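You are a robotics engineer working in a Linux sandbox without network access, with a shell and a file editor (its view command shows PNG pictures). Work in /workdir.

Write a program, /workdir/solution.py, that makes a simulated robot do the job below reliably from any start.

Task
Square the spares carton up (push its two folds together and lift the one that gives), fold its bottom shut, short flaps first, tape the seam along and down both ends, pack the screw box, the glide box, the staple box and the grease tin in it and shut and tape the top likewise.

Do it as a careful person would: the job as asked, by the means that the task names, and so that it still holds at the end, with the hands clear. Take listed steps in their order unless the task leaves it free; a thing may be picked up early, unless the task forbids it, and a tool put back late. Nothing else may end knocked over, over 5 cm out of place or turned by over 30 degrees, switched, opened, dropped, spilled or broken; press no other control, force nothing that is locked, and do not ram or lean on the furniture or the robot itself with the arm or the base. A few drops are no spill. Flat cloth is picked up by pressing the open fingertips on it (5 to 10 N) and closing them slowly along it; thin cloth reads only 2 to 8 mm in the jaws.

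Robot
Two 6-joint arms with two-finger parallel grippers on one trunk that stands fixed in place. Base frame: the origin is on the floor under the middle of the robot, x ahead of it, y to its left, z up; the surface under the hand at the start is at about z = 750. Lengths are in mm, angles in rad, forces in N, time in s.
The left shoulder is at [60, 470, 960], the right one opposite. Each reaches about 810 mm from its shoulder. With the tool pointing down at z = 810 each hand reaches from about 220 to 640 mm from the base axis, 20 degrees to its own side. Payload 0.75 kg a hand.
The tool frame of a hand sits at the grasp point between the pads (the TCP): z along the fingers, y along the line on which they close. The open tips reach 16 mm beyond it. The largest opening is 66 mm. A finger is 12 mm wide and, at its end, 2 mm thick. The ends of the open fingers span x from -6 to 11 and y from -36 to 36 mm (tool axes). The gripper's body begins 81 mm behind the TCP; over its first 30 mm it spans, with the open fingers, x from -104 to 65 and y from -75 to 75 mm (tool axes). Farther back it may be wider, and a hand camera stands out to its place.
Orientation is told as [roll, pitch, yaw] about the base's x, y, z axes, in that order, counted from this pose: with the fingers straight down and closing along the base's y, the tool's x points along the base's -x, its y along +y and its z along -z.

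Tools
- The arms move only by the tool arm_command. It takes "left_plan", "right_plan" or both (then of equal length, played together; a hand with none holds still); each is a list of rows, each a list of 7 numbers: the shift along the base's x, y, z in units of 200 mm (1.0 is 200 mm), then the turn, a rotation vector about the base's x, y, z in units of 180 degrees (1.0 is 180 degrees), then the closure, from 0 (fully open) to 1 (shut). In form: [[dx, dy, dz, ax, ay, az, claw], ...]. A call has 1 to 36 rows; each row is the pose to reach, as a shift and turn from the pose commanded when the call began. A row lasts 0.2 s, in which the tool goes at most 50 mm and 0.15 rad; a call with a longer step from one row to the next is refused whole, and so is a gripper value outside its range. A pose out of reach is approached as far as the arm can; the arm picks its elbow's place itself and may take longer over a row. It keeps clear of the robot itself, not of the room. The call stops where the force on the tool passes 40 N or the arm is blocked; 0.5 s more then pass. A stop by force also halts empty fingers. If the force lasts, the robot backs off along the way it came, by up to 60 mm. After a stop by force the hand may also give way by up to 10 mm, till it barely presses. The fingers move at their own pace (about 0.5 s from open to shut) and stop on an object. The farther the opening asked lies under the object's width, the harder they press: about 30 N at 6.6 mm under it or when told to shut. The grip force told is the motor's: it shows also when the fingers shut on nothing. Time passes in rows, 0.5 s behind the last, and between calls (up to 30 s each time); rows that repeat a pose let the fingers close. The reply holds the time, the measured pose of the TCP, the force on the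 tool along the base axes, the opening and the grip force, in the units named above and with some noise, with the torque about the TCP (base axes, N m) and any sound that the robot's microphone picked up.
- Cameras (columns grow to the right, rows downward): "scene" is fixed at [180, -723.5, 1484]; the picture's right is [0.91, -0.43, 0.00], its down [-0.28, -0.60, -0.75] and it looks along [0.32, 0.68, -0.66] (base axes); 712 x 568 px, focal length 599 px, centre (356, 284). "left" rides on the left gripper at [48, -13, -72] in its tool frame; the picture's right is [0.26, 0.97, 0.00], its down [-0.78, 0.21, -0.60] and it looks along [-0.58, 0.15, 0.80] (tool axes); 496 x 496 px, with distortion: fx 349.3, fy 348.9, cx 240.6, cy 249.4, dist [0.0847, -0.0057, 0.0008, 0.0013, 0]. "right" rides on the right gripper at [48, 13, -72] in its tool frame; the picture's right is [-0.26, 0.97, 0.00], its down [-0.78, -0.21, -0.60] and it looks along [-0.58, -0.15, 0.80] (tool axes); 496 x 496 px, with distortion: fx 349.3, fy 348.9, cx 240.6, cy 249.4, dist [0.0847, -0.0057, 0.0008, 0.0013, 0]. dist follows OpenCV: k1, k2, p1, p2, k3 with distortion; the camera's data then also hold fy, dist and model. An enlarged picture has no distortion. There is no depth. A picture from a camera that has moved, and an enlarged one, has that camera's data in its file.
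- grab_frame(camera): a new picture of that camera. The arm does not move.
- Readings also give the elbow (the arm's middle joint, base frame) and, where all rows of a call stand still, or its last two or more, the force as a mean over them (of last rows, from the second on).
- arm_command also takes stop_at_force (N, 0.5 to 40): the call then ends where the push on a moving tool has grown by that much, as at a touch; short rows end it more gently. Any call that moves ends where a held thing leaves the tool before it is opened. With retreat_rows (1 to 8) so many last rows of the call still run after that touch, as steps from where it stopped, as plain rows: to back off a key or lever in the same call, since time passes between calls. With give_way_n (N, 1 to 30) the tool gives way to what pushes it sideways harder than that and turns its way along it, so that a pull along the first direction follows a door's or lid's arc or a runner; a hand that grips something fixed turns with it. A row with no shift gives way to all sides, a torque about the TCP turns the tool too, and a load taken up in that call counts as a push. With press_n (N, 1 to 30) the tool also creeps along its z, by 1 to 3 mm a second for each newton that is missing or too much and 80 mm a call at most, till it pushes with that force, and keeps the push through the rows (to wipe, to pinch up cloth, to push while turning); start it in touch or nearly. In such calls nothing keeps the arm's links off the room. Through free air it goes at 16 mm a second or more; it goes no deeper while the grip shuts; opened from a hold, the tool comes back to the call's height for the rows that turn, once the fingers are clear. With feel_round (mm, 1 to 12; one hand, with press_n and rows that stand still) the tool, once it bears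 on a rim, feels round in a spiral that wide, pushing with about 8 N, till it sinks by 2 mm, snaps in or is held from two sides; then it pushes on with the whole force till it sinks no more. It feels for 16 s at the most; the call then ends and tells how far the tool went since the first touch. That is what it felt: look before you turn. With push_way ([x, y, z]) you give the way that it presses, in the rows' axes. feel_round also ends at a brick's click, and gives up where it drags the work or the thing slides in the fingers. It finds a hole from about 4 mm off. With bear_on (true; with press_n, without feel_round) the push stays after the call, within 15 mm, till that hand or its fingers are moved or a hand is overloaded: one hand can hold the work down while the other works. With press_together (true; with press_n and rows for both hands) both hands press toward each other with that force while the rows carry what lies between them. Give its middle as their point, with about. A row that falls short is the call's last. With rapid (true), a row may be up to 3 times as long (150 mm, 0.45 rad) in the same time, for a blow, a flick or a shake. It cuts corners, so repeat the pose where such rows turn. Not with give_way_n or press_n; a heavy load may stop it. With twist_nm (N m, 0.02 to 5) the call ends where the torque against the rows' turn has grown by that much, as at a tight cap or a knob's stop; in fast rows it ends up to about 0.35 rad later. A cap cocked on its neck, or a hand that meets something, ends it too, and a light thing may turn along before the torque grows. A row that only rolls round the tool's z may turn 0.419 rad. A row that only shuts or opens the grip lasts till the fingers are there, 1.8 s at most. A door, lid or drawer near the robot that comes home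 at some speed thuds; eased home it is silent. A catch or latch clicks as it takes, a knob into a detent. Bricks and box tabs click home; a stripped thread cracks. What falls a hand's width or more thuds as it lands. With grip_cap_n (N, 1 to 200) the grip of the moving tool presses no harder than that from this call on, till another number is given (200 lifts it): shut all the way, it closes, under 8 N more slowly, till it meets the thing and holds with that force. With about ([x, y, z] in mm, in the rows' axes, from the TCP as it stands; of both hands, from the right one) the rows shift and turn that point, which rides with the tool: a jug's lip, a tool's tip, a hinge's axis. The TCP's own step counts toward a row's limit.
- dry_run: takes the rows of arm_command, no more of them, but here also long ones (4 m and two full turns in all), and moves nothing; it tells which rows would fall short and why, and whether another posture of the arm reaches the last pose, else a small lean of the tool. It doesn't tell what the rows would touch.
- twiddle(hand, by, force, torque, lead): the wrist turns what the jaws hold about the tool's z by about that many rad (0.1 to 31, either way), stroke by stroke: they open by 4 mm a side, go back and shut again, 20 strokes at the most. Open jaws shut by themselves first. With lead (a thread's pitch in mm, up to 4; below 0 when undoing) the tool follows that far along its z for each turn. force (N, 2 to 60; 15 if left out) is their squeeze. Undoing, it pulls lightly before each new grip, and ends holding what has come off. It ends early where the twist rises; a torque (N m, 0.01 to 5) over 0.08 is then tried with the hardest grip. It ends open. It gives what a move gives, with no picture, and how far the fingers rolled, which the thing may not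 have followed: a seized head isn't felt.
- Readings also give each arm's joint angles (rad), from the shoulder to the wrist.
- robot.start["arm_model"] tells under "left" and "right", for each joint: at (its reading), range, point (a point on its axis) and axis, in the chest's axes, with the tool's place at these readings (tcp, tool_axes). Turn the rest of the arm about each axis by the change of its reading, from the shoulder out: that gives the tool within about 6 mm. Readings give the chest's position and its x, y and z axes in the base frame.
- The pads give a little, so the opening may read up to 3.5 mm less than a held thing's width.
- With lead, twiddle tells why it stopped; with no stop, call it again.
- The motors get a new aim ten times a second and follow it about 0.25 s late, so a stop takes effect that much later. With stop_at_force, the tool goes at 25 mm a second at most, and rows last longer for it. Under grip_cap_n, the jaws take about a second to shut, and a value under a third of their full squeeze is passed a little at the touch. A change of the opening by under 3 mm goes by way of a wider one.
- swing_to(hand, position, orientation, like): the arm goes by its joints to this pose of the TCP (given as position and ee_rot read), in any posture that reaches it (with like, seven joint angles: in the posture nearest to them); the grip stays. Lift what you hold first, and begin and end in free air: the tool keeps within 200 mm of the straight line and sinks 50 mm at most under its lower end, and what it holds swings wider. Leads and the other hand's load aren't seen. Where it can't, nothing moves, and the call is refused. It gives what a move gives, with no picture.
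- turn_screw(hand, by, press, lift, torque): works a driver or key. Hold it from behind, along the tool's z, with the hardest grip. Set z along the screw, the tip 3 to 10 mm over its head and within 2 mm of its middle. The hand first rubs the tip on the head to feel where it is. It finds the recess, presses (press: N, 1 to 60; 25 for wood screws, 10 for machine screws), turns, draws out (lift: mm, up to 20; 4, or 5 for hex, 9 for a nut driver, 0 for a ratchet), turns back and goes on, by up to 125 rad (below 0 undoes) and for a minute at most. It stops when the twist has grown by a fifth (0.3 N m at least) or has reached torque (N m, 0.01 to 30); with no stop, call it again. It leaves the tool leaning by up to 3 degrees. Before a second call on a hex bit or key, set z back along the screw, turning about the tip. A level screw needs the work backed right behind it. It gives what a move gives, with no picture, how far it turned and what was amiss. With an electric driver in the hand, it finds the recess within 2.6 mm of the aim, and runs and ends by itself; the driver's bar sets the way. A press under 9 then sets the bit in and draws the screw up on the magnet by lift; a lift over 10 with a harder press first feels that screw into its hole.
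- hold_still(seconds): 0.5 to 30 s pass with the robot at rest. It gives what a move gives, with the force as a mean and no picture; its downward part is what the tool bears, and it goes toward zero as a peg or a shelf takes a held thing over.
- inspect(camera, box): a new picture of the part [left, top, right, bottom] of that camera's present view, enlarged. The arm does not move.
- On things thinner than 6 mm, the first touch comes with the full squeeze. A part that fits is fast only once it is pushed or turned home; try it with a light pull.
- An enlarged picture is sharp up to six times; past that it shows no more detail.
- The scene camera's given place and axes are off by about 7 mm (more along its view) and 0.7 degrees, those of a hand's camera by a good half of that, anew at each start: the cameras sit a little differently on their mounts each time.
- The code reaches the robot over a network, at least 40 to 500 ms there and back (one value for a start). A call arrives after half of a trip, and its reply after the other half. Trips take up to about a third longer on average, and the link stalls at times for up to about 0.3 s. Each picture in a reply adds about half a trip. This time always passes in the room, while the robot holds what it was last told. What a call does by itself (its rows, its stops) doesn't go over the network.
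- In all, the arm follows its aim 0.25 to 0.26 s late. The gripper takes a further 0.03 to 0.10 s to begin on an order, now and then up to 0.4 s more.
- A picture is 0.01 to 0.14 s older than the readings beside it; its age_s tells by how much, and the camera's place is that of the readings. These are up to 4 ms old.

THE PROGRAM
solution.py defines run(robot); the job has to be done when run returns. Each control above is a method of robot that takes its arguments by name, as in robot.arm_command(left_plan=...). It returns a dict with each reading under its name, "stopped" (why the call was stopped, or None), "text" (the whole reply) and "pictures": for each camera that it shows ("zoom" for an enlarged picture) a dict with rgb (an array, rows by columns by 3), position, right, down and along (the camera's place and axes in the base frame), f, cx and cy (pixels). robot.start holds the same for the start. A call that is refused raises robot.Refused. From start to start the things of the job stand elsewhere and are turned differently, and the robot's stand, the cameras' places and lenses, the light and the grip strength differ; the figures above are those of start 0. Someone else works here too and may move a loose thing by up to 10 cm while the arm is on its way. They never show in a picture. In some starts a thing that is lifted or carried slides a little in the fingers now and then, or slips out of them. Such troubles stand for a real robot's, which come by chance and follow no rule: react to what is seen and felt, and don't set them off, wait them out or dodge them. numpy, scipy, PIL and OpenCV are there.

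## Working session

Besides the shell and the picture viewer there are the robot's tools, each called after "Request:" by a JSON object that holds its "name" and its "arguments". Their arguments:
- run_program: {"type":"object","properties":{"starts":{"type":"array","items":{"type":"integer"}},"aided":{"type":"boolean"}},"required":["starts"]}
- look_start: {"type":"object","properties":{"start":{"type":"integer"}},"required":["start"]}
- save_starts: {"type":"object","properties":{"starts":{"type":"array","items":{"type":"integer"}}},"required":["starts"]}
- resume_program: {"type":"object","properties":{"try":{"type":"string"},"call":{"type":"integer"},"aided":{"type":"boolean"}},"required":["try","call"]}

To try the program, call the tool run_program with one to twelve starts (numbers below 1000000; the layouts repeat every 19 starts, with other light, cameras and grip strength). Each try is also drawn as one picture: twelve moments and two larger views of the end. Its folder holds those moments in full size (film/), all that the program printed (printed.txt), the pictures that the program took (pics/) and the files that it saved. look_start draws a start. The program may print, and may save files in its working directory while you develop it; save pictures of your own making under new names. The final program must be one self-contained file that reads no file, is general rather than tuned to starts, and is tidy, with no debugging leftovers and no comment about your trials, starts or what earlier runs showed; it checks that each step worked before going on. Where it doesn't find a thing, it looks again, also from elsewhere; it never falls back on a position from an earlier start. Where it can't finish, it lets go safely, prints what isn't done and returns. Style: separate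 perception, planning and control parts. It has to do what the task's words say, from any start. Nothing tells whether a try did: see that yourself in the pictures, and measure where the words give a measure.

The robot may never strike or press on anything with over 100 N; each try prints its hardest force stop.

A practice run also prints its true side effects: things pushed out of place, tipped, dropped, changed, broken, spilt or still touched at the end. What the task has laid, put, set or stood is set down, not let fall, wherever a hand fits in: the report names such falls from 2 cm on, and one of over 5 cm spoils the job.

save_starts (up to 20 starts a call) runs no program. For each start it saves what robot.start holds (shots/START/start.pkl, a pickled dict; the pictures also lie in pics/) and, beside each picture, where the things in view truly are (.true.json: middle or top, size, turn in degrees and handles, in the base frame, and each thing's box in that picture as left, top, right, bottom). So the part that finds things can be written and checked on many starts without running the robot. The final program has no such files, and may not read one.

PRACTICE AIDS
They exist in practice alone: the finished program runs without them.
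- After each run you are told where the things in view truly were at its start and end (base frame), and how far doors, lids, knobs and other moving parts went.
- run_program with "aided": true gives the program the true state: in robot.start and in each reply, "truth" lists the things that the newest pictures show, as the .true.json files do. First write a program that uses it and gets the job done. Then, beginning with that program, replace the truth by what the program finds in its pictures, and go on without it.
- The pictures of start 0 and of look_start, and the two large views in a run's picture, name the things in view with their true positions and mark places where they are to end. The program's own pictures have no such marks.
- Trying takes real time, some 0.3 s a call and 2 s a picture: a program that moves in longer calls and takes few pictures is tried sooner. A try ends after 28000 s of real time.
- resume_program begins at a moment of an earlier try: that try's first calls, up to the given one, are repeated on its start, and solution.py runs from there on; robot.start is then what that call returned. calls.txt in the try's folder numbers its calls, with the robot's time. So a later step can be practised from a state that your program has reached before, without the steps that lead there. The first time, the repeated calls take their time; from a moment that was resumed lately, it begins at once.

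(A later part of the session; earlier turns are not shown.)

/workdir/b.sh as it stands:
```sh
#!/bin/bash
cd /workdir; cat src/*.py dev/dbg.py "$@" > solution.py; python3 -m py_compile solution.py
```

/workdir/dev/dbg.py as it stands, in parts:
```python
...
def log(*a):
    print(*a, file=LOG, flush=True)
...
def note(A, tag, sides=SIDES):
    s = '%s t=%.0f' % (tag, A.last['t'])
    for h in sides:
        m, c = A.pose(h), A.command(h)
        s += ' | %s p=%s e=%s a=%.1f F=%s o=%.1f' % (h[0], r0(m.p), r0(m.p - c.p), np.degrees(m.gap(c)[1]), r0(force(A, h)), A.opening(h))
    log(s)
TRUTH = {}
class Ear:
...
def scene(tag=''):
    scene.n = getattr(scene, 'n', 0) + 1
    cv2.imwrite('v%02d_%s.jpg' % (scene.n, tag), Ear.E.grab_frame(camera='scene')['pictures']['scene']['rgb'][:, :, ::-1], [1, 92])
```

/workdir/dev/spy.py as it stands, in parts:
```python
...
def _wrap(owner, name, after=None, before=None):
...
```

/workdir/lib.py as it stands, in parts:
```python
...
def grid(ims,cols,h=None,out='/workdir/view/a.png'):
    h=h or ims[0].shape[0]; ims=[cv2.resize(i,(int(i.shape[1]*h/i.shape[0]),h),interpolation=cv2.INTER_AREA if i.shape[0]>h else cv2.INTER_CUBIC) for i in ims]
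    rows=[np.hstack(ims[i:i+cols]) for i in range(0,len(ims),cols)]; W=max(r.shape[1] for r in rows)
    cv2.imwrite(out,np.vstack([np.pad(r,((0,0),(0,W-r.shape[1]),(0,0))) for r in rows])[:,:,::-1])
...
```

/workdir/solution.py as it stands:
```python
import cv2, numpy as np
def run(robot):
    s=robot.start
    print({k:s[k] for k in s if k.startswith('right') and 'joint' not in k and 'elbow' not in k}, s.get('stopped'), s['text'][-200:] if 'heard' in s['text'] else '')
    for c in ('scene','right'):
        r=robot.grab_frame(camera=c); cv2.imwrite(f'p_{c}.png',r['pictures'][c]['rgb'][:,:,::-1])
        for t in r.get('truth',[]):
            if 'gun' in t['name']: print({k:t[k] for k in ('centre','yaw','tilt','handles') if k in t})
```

Request:
{"name": "resume_program", "arguments": {"try": "093_start105", "call": 137, "aided": true}}

```text
start 105: the program ran to its end; ended at 338 s after 2 calls; force stops 0; side effects: tape gun is still touched; picture: runs/094_start105/film.png
truly, at the start (base frame, mm): spares carton middle [336.0, -64.0, 752.0], turned -93.0 degrees; screw box middle [300.0, 220.0, 771.0], turned 19.0 degrees; spares carton inside top [294.0, -62.0, 828.0], turned -93.0 degrees; glide box middle [353.0, 348.0, 781.0], turned 19.0 degrees; staple box middle [386.0, 252.0, 768.0], turned 19.0 degrees; grease tin middle [266.0, 318.0, 774.0], turned 19.0 degrees; spares carton left wall middle [338.0, -29.0, 758.0], turned to 2.0 degrees (shut 90.0, open 0.0); spares carton left top flap middle [420.0, -33.0, 758.0], turned to 0.0 degrees (shut 90.0, open 0.0); spares carton front top flap middle [422.0, -68.0, 752.0], turned to 0.0 degrees (shut 90.0, open 0.0); spares carton left bottom flap middle [255.0, -24.0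, 758.0], turned to 0.0 degrees (shut 90.0, open 0.0); spares carton front bottom flap middle [250.0, -59.0, 752.0], turned to 0.0 degrees (shut 90.0, open 0.0); spares carton back wall middle [328.0, -213.0, 761.0], turned to 178.0 degrees (shut 90.0, open 0.0); spares carton back top flap middle [414.0, -218.0, 761.0], turned to 0.0 degrees (shut 90.0, open 0.0); spares carton back bottom flap middle [242.0, -209.0, 761.0], turned to 0.0 degrees (shut 90.0, open 0.0); spares carton right wall middle [326.0, -249.0, 754.0], turned to 2.0 degrees (shut 90.0, open 0.0); spares carton right top flap middle [408.0, -253.0, 754.0], turned to -0.0 degrees (shut 90.0, open 0.0)
truly, at the end (base frame, mm): spares carton middle [257.0, -196.0, 874.0], turned -49.0 degrees; screw box middle [300.0, 220.0, 771.0], turned 19.0 degrees; glide box middle [353.0, 348.0, 781.0], turned 19.0 degrees; staple box middle [386.0, 252.0, 768.0], turned 19.0 degrees; grease tin middle [266.0, 318.0, 774.0], turned 19.0 degrees; red tape gun middle [360.0, -479.0, 779.0], turned 0.0 degrees; spares carton left bottom flap middle [268.0, -94.0, 918.0], turned to 90.7 degrees (shut 90.0, open 0.0); spares carton back bottom flap middle [356.0, -120.0, 947.0], turned to 49.3 degrees (shut 90.0, open 0.0); spares carton left wall middle [245.0, -64.0, 874.0], turned to 87.4 degrees (shut 90.0, open 0.0); spares carton front bottom flap middle [279.0, -178.0, 948.0], turned to 48.0 degrees (shut 90.0, open 0.0); spares carton front top flap middle [257.0, -196.0, 788.0], turned to -0.0 degrees (shut 90.0, open 0.0); spares carton right bottom flap middle [367.0, -204.0, 918.0], turned to 90.4 degrees (shut 90.0, open 0.0); spares carton back wall middle [378.0, -101.0, 874.0], turned to 92.6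 degrees (shut 90.0, open 0.0); flat screwdriver middle [718.0, -392.0, 764.0], turned 6.0 degrees; spares carton left top flap middle [245.0, -64.0, 792.0], turned to 0.0 degrees (shut 90.0, open 0.0)
truly, parts that move: spares carton left wall turns from 90 (shut) to 0 (open) degrees: 2 at the start, 2 to 135 on the way, 87.4 at the end; spares carton left top flap turns from 90 (shut) to 0 (open) degrees: 0 at the start, 0 to 0 on the way, 0 at the end; spares carton front top flap turns from 90 (shut) to 0 (open) degrees: 0 at the start, -1.4 to 0.4 on the way, -0 at the end; spares carton left bottom flap turns from 90 (shut) to 0 (open) degrees: 0 at the start, 0 to 160.8 on the way, 90.7 at the end; spares carton front bottom flap turns from 90 (shut) to 0 (open) degrees: 0 at the start, 0 to 90.3 on the way, 48 at the end; spares carton back wall turns from 90 (shut) to 0 (open) degrees: 178 at the start, 45 to 178 on the way, 92.6 at the end; spares carton back top flap turns from 90 (shut) to 0 (open) degrees: 0 at the start, 0 to 3 on the way, 1.5 at the end; spares carton back bottom flap turns from 90 (shut) to 0 (open) degrees: 0 at the start, 0 to 90.3 on the way, 49.3 at the end
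{'right_position': [301.0, -498.4, 772.3], 'right_ee_rot': [-0.014, 0.152, 3.068], 'right_ft_force': [-0.9, -0.3, 4.3], 'right_mean force': [-0.59, -0.26, 3.19], 'right_moment': [0.18, 0.2, -0.06], 'right_opening': 21.8, 'right_finger_force': 10.0} None 
{'centre': [360.0, -479.0, 779.0], 'yaw': 0.0, 'tilt': 0, 'handles': [[266.0, -496.0, 779.0]]}
{'centre': [360.0, -479.0, 779.0], 'yaw': 0.0, 'tilt': 0, 'handles': [[266.0, -496.0, 779.0]]}
```

Request:
{"name": "resume_program", "arguments": {"try": "093_start105", "call": 139, "aided": true}}

```text
start 105: the program ran to its end; ended at 345 s after 2 calls; force stops 0; side effects: tape gun is still touched; picture: runs/095_start105/film.png
truly, at the start (base frame, mm): spares carton middle [336.0, -64.0, 752.0], turned -93.0 degrees; screw box middle [300.0, 220.0, 771.0], turned 19.0 degrees; spares carton inside top [294.0, -62.0, 828.0], turned -93.0 degrees; glide box middle [353.0, 348.0, 781.0], turned 19.0 degrees; staple box middle [386.0, 252.0, 768.0], turned 19.0 degrees; grease tin middle [266.0, 318.0, 774.0], turned 19.0 degrees; spares carton left wall middle [338.0, -29.0, 758.0], turned to 2.0 degrees (shut 90.0, open 0.0); spares carton left top flap middle [420.0, -33.0, 758.0], turned to 0.0 degrees (shut 90.0, open 0.0); spares carton front top flap middle [422.0, -68.0, 752.0], turned to 0.0 degrees (shut 90.0, open 0.0); spares carton left bottom flap middle [255.0, -24.0, 758.0], turned to 0.0 degrees (shut 90.0, open 0.0); spares carton front bottom flap middle [250.0, -59.0, 752.0], turned to 0.0 degrees (shut 90.0, open 0.0); spares carton back wall middle [328.0, -213.0, 761.0], turned to 178.0 degrees (shut 90.0, open 0.0); spares carton back top flap middle [414.0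, -218.0, 761.0], turned to 0.0 degrees (shut 90.0, open 0.0); spares carton back bottom flap middle [242.0, -209.0, 761.0], turned to 0.0 degrees (shut 90.0, open 0.0); spares carton right wall middle [326.0, -249.0, 754.0], turned to 2.0 degrees (shut 90.0, open 0.0); spares carton right top flap middle [408.0, -253.0, 754.0], turned to -0.0 degrees (shut 90.0, open 0.0)
truly, at the end (base frame, mm): spares carton middle [257.0, -196.0, 874.0], turned -49.0 degrees; screw box middle [300.0, 220.0, 771.0], turned 19.0 degrees; spares carton inside top [315.0, -146.0, 916.0], turned -49.0 degrees; glide box middle [353.0, 348.0, 781.0], turned 19.0 degrees; staple box middle [386.0, 252.0, 768.0], turned 19.0 degrees; grease tin middle [266.0, 318.0, 774.0], turned 19.0 degrees; red tape gun middle [430.0, -480.0, 929.0], turned -3.0 degrees; spares carton left bottom flap middle [268.0, -94.0, 918.0], turned to 90.7 degrees (shut 90.0, open 0.0); spares carton right wall middle [391.0, -234.0, 874.0], turned to 87.4 degrees (shut 90.0, open 0.0); spares carton back bottom flap middle [356.0, -120.0, 947.0], turned to 49.3 degrees (shut 90.0, open 0.0); spares carton right bottom flap middle [367.0, -204.0, 918.0], turned to 90.4 degrees (shut 90.0, open 0.0); spares carton left wall middle [245.0, -64.0, 874.0], turned to 87.4 degrees (shut 90.0, open 0.0); spares carton front bottom flap middle [279.0, -178.0, 948.0], turned to 48.0 degrees (shut 90.0, open 0.0); spares carton right top flap middle [390.0, -234.0, 792.0], turned to -0.0 degrees (shut 90.0, open 0.0); tension knob middle [664.0, -589.0, 846.0], turned to 720.0 degrees (shut 0.0, open 2160.0); spares carton back wall middle [378.0, -101.0, 874.0], turned to 92.6 degrees (shut 90.0, open 0.0)
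truly, parts that move: spares carton left wall turns from 90 (shut) to 0 (open) degrees: 2 at the start, 2 to 87.4 on the way, 87.4 at the end; spares carton left top flap turns from 90 (shut) to 0 (open) degrees: 0 at the start, 0 to 0 on the way, 0 at the end; spares carton front top flap turns from 90 (shut) to 0 (open) degrees: 0 at the start, 0 to 0 on the way, -0 at the end; spares carton left bottom flap turns from 90 (shut) to 0 (open) degrees: 0 at the start, 0 to 90.7 on the way, 90.7 at the end; spares carton front bottom flap turns from 90 (shut) to 0 (open) degrees: 0 at the start, 0 to 48 on the way, 48 at the end; spares carton back wall turns from 90 (shut) to 0 (open) degrees: 178 at the start, 92.6 to 178 on the way, 92.6 at the end; spares carton back top flap turns from 90 (shut) to 0 (open) degrees: 0 at the start, 0 to 0 on the way, 0 at the end; spares carton back bottom flap turns from 90 (shut) to 0 (open) degrees: 0 at the start, 0 to 49.3 on the way, 49.3 at the end
{'right_position': [377.7, -496.8, 956.1], 'right_ee_rot': [-0.03, 0.149, 3.105], 'right_ft_force': [1.7, -0.2, -10.2], 'right_mean force': [1.74, -0.21, -10.28], 'right_moment': [-0.17, 0.03, 0.0], 'right_opening': 21.8, 'right_finger_force': 31.9} None 
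{'centre': [430.0, -480.0, 929.0], 'yaw': -3.0, 'tilt': 39, 'handles': [[358.0, -494.0, 989.0]]}
{'centre': [430.0, -480.0, 929.0], 'yaw': -3.0, 'tilt': 39, 'handles': [[358.0, -494.0, 989.0]]}
```

```bash
cd /workdir && grep -n "" runs/093_start104/calls.txt | sed -n '131,141p' | cut -d: -f2 | tr '\n' ';'; cat > /tmp/w.py <<'E'
TLOG=0; STEPS=6; Job.TRIES=1
def _w2(out, arms, *a, **k):
    f = _sys._getframe(); names = []
    while f: names.append(f.f_code.co_name); f = f.f_back
    if 'take_gun' in names or 'let_go' in names:
        note(arms,'      g',['right']); last=Ear.last; r=Ear.E.grab_frame(camera='right'); scene('g'); Ear.last=last
        g=TRUTH.get('red tape gun',{}); log('         ',{k:g.get(k) for k in ('centre','yaw','tilt','handles')},arms.last['right_finger_force'])
_wrap(Arms,'move',_w2)
E
./b.sh dev/spy.py /tmp/w.py && echo built
```

```text
131 279.6 s arm_command;132 282.8 s arm_command;133 282.9 s grab_frame;134 283.0 s grab_frame;135 289.9 s arm_command;136 290.0 s grab_frame;137 296.8 s arm_command;138 299.0 s arm_command;139 299.0 s grab_frame;140 300.6 s arm_command;141 301.6 s arm_command;built
```

Request:
{"name": "run_program", "arguments": {"starts": [105], "aided": true}}

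```text
start 105: the program ran to its end; ended at 506 s after 232 calls; force stops 0; side effects: none; picture: runs/096_start105/film.png
truly, at the start (base frame, mm): spares carton middle [336.0, -64.0, 752.0], turned -93.0 degrees; screw box middle [300.0, 220.0, 771.0], turned 19.0 degrees; spares carton inside top [294.0, -62.0, 828.0], turned -93.0 degrees; glide box middle [353.0, 348.0, 781.0], turned 19.0 degrees; staple box middle [386.0, 252.0, 768.0], turned 19.0 degrees; grease tin middle [266.0, 318.0, 774.0], turned 19.0 degrees; spares carton left wall middle [338.0, -29.0, 758.0], turned to 2.0 degrees (shut 90.0, open 0.0); spares carton left top flap middle [420.0, -33.0, 758.0], turned to 0.0 degrees (shut 90.0, open 0.0); spares carton front top flap middle [422.0, -68.0, 752.0], turned to 0.0 degrees (shut 90.0, open 0.0); spares carton left bottom flap middle [255.0, -24.0, 758.0], turned to 0.0 degrees (shut 90.0, open 0.0); spares carton front bottom flap middle [250.0, -59.0, 752.0], turned to 0.0 degrees (shut 90.0, open 0.0); spares carton back wall middle [328.0, -213.0, 761.0], turned to 178.0 degrees (shut 90.0, open 0.0); spares carton back top flap middle [414.0, -218.0, 761.0], turned to 0.0 degrees (shut 90.0, open 0.0); spares carton back bottom flap middle [242.0, -209.0, 761.0], turned to 0.0 degrees (shut 90.0, open 0.0); spares carton right wall middle [326.0, -249.0, 754.0], turned to 2.0 degrees (shut 90.0, open 0.0); spares carton right top flap middle [408.0, -253.0, 754.0], turned to -0.0 degrees (shut 90.0, open 0.0)
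truly, at the end (base frame, mm): spares carton middle [257.0, -201.0, 874.0], turned -50.0 degrees; screw box middle [300.0, 220.0, 771.0], turned 19.0 degrees; spares carton inside top [316.0, -152.0, 916.0], turned -50.0 degrees; glide box middle [353.0, 348.0, 781.0], turned 19.0 degrees; staple box middle [386.0, 252.0, 768.0], turned 19.0 degrees; grease tin middle [266.0, 318.0, 774.0], turned 19.0 degrees; spares carton back bottom flap middle [350.0, -132.0, 922.0], turned to 90.4 degrees (shut 90.0, open 0.0); spares carton front bottom flap middle [286.0, -176.0, 922.0], turned to 90.3 degrees (shut 90.0, open 0.0); spares carton right wall middle [390.0, -240.0, 874.0], turned to 87.5 degrees (shut 90.0, open 0.0); spares carton left bottom flap middle [269.0, -99.0, 917.0], turned to 91.2 degrees (shut 90.0, open 0.0); spares carton back wall middle [379.0, -107.0, 874.0], turned to 92.5 degrees (shut 90.0, open 0.0); carton leaflet middle [670.0, -160.0, 963.0], turned -90.0 degrees
truly, parts that move: spares carton left wall turns from 90 (shut) to 0 (open) degrees: 2 at the start, 2 to 135 on the way, 87.5 at the end; spares carton left top flap turns from 90 (shut) to 0 (open) degrees: 0 at the start, 0 to 0 on the way, 0 at the end; spares carton front top flap turns from 90 (shut) to 0 (open) degrees: 0 at the start, -1.3 to 1.1 on the way, 1.1 at the end; spares carton left bottom flap turns from 90 (shut) to 0 (open) degrees: 0 at the start, 0 to 158.8 on the way, 91.2 at the end; spares carton front bottom flap turns from 90 (shut) to 0 (open) degrees: 0 at the start, 0 to 90.4 on the way, 90.3 at the end; spares carton back wall turns from 90 (shut) to 0 (open) degrees: 178 at the start, 45 to 178 on the way, 92.5 at the end; spares carton back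 top flap turns from 90 (shut) to 0 (open) degrees: 0 at the start, 0 to 2.9 on the way, 0.2 at the end; spares carton back bottom flap turns from 90 (shut) to 0 (open) degrees: 0 at the start, 0 to 90.4 on the way, 90.4 at the end
Trouble on try 1 to tape the bottom: stopped in row 2 (right hand): the held thing left the tool; the commanded pose is now the measured one
The carton is packed, shut and taped.
```

```bash
cd /workdir; sed -n '/tape the bottom 0/,/take_gun done/p' runs/096_start105/log.txt | cut -c1-190
```

```text
== tape the bottom 0 t=317 c=140
    see tape gun [393,-474,750,0,-1] m=0.85 d=0.9 | true 396,-470,779 yaw 0.0 t=326 c=142
    conf tape gun [393,-474,750,0,0] m=0.72 d=0.3 | true 396,-470,779 yaw 0.0 t=336 c=145
      g t=338 | r p=298,-500,791 e=-1,1,1 a=0.5 F=0,0,4 o=66.1
          {'centre': [360.0, -480.0, 779.0], 'yaw': 0.0, 'tilt': 0, 'handles': [[266.0, -497.0, 779.0]]} 0.1
      g t=340 | r p=299,-501,775 e=0,1,1 a=0.4 F=2,1,5 o=66.1
          {'centre': [360.0, -480.0, 779.0], 'yaw': 0.0, 'tilt': 0, 'handles': [[266.0, -497.0, 779.0]]} 0.0
      g t=347 | r p=299,-501,774 e=0,0,0 a=0.8 F=1,0,2 o=21.7
          {'centre': [359.0, -481.0, 779.0], 'yaw': 0.0, 'tilt': 0, 'handles': [[266.0, -499.0, 779.0]]} 9.8
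      g t=352 | r p=375,-503,954 e=0,-1,-4 a=1.4 F=2,-1,-11 o=22.6
          {'centre': [430.0, -482.0, 926.0], 'yaw': -1.0, 'tilt': 39, 'handles': [[358.0, -497.0, 986.0]]} 11.6
      g t=355 | r p=376,-503,955 e=1,-1,-3 a=1.4 F=2,0,-11 o=22.3
          {'centre': [430.0, -482.0, 927.0], 'yaw': -1.0, 'tilt': 39, 'handles': [[358.0, -497.0, 987.0]]} 32.1
    take_gun done   t=355 c=160
```

```bash
cd /workdir && sed -n '/take_gun done/,$p' runs/096_start105/log.txt | grep -v "heard" | cut -c1-200 | head -50
```

```text
    take_gun done   t=355 c=160
    hold [-198.9, 33.3, -11.3] [1.0, -1.1, 0.6] t=375 c=167
    see carton [316,-154,749,-50,88,88,88,49,46] m=0.84 d=0.5 So | true 319,-154,874 yaw -50 lw87 lbf91 fbf48 bbf49 rbf91 t=378 c=169
    lay_strip done   t=441 c=195
      ! stopped 458.2 stopped in row 2 (right hand): the held thing left the tool; the commanded pose is now the measured one
   TROUBLE Slip('stopped in row 2 (right hand): the held thing left the tool; the commanded pose is now the measured one') t=458 c=201 @ move:1206 < track:1239 < put_gun:1500 < tape:1779 < <lambda>:16
     t=458 | l p=277,56,1111 e=0,0,0 a=0.0 F=-2,1,-2 o=65.5 | r p=354,-500,984 e=0,0,0 a=0.0 F=-2,2,-4 o=0.2
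      g t=460 | r p=354,-500,1048 e=3,1,9 a=1.8 F=1,0,-5 o=66.0
          {'centre': [328.0, -471.0, 779.0], 'yaw': -23.0, 'tilt': 0, 'handles': [[235.0, -451.0, 779.0]]} 0.1
      g t=463 | r p=354,-500,1049 e=3,1,10 a=1.8 F=1,-1,-5 o=66.0
          {'centre': [328.0, -471.0, 779.0], 'yaw': -23.0, 'tilt': 0, 'handles': [[235.0, -451.0, 779.0]]} 0.1
      g t=469 | r p=354,-500,1050 e=3,1,11 a=2.0 F=1,0,-3 o=66.0
          {'centre': [328.0, -471.0, 779.0], 'yaw': -23.0, 'tilt': 0, 'handles': [[235.0, -451.0, 779.0]]} 0.1
      g t=471 | r p=354,-500,1050 e=3,1,11 a=2.0 F=2,0,-3 o=66.0
          {'centre': [328.0, -471.0, 779.0], 'yaw': -23.0, 'tilt': 0, 'handles': [[235.0, -451.0, 779.0]]} 0.0
      g t=482 | r p=432,-243,1277 e=-1,-2,4 a=0.3 F=3,2,-2 o=66.0
          {'centre': [328.0, -471.0, 779.0], 'yaw': -23.0, 'tilt': 0, 'handles': [[235.0, -451.0, 779.0]]} 0.0
    see carton [316,-156,749,-50,87,90,90,90,90] m=0.83 d=0.4 So | true 318,-154,874 yaw -50 lw88 lbf91 fbf90 bbf90 rbf92 t=489 c=223
    cover [1.0, 1.0, 1.0]
      g t=494 | r p=364,-357,1212 e=2,0,-2 a=0.2 F=-9,-2,-10 o=66.0
          {'centre': [328.0, -471.0, 779.0], 'yaw': -23.0, 'tilt': 0, 'handles': [[235.0, -451.0, 779.0]]} 0.0
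      g t=499 | r p=365,-357,1213 e=2,0,-1 a=0.2 F=-7,-1,-7 o=66.0
          {'centre': [328.0, -471.0, 779.0], 'yaw': -23.0, 'tilt': 0, 'handles': [[235.0, -451.0, 779.0]]} 0.0
      g t=504 | r p=433,-243,1271 e=0,-2,-2 a=0.5 F=7,3,6 o=66.0
          {'centre': [328.0, -471.0, 779.0], 'yaw': -23.0, 'tilt': 0, 'handles': [[235.0, -451.0, 779.0]]} 0.0
END t=504 c=232
```

```bash
cd /workdir && cat > /tmp/a.py <<'E'
from lib import *
ims=[cv2.imread(f)[:,:,::-1][268:568,412:712] for f in sorted(glob.glob('runs/093_start105/film/0[789]*'))]
print([cv2.imread(f).shape for f in sorted(glob.glob('runs/093_start105/film/0[789]*'))])
grid(ims,3,480)
E
./py /tmp/a.py; sed -n '140,246p' runs/093_start105/calls.txt | awk '{printf "%s:%s%s ", $1, $2, ($4=="swing_to"?"S":($4=="grab_frame"?"G":""))}' | cut -c1-700
```

```text
[(400, 640, 3), (400, 640, 3), (400, 640, 3)]
140:350.6 141:353.7 142:355.2 143:357.1 144:358.7 145:359.9S 146:362.3 147:363.8 148:365.2 149:366.6 150:368.0 151:370.7 152:372.6 153:375.0 154:376.1S 155:378.6 156:380.1 157:381.5 158:383.0 159:384.5 160:387.2 161:389.2 162:391.8 163:393.2 164:394.3S 165:395.4 166:397.4 167:398.4 168:399.5S 169:401.9 170:403.3 171:404.8 172:406.2 173:407.7 174:410.1 175:411.8 176:414.0 177:415.1S 178:417.5 179:419.0 180:420.5 181:422.0 182:423.5 183:426.1 184:428.1 185:430.6 186:431.6S 187:434.1 188:435.6 189:437.1 190:438.5 191:440.0 192:442.5 193:444.7 194:446.9 195:448.0S 196:450.8 197:452.2 198:453.9 199:455.3 200:456.8 201:459.5 202:460.7 203:461.8S 204:464.3 205:465.3S 206:472.4 207:477.8 208:478.1G 
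```

View /workdir/view/a.png

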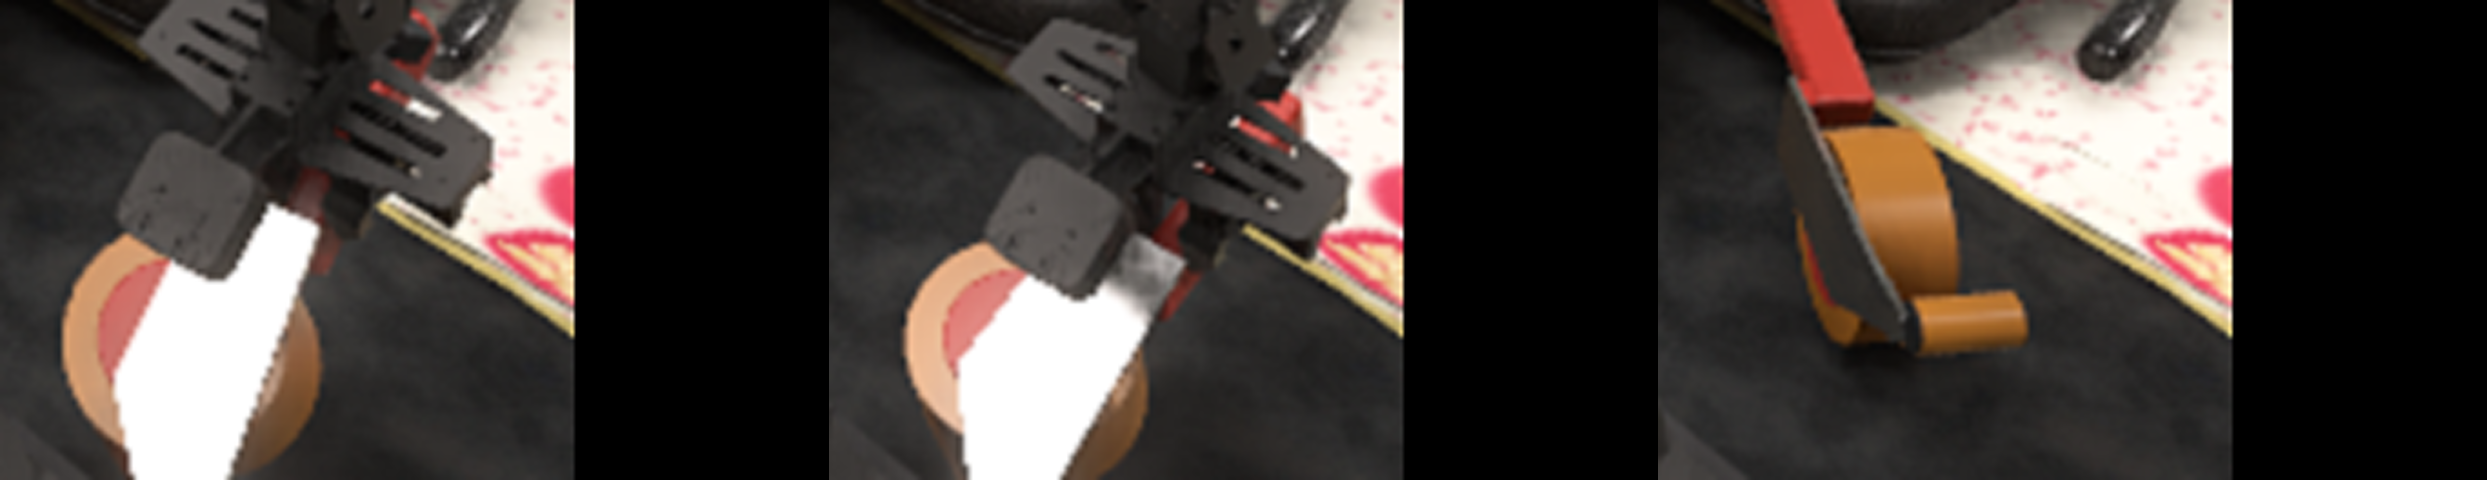

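```bash
cd /workdir && ls && wc -l src/*.py && diff -r src old/src_093 && echo same && ls runs | tail -5
```

```text
__pycache__
an
b.sh
dev
ed.py
l.sh
lib.py
off.py
old
ortho.py
pics
py
res.py
runs
s.sh
sheet.py
shots
solution.py
src
start0
t.sh
v.sh
view
  184 src/a_geometry.py
  220 src/b_camera.py
  333 src/c_things.py
   49 src/e_ways.py
  323 src/f_plan.py
  153 src/g_arms.py
   67 src/h_eyes.py
  234 src/i_moves.py
  261 src/j_job.py
 1824 total
same
093_start114
093_start115
094_start105
095_start105
096_start105
```

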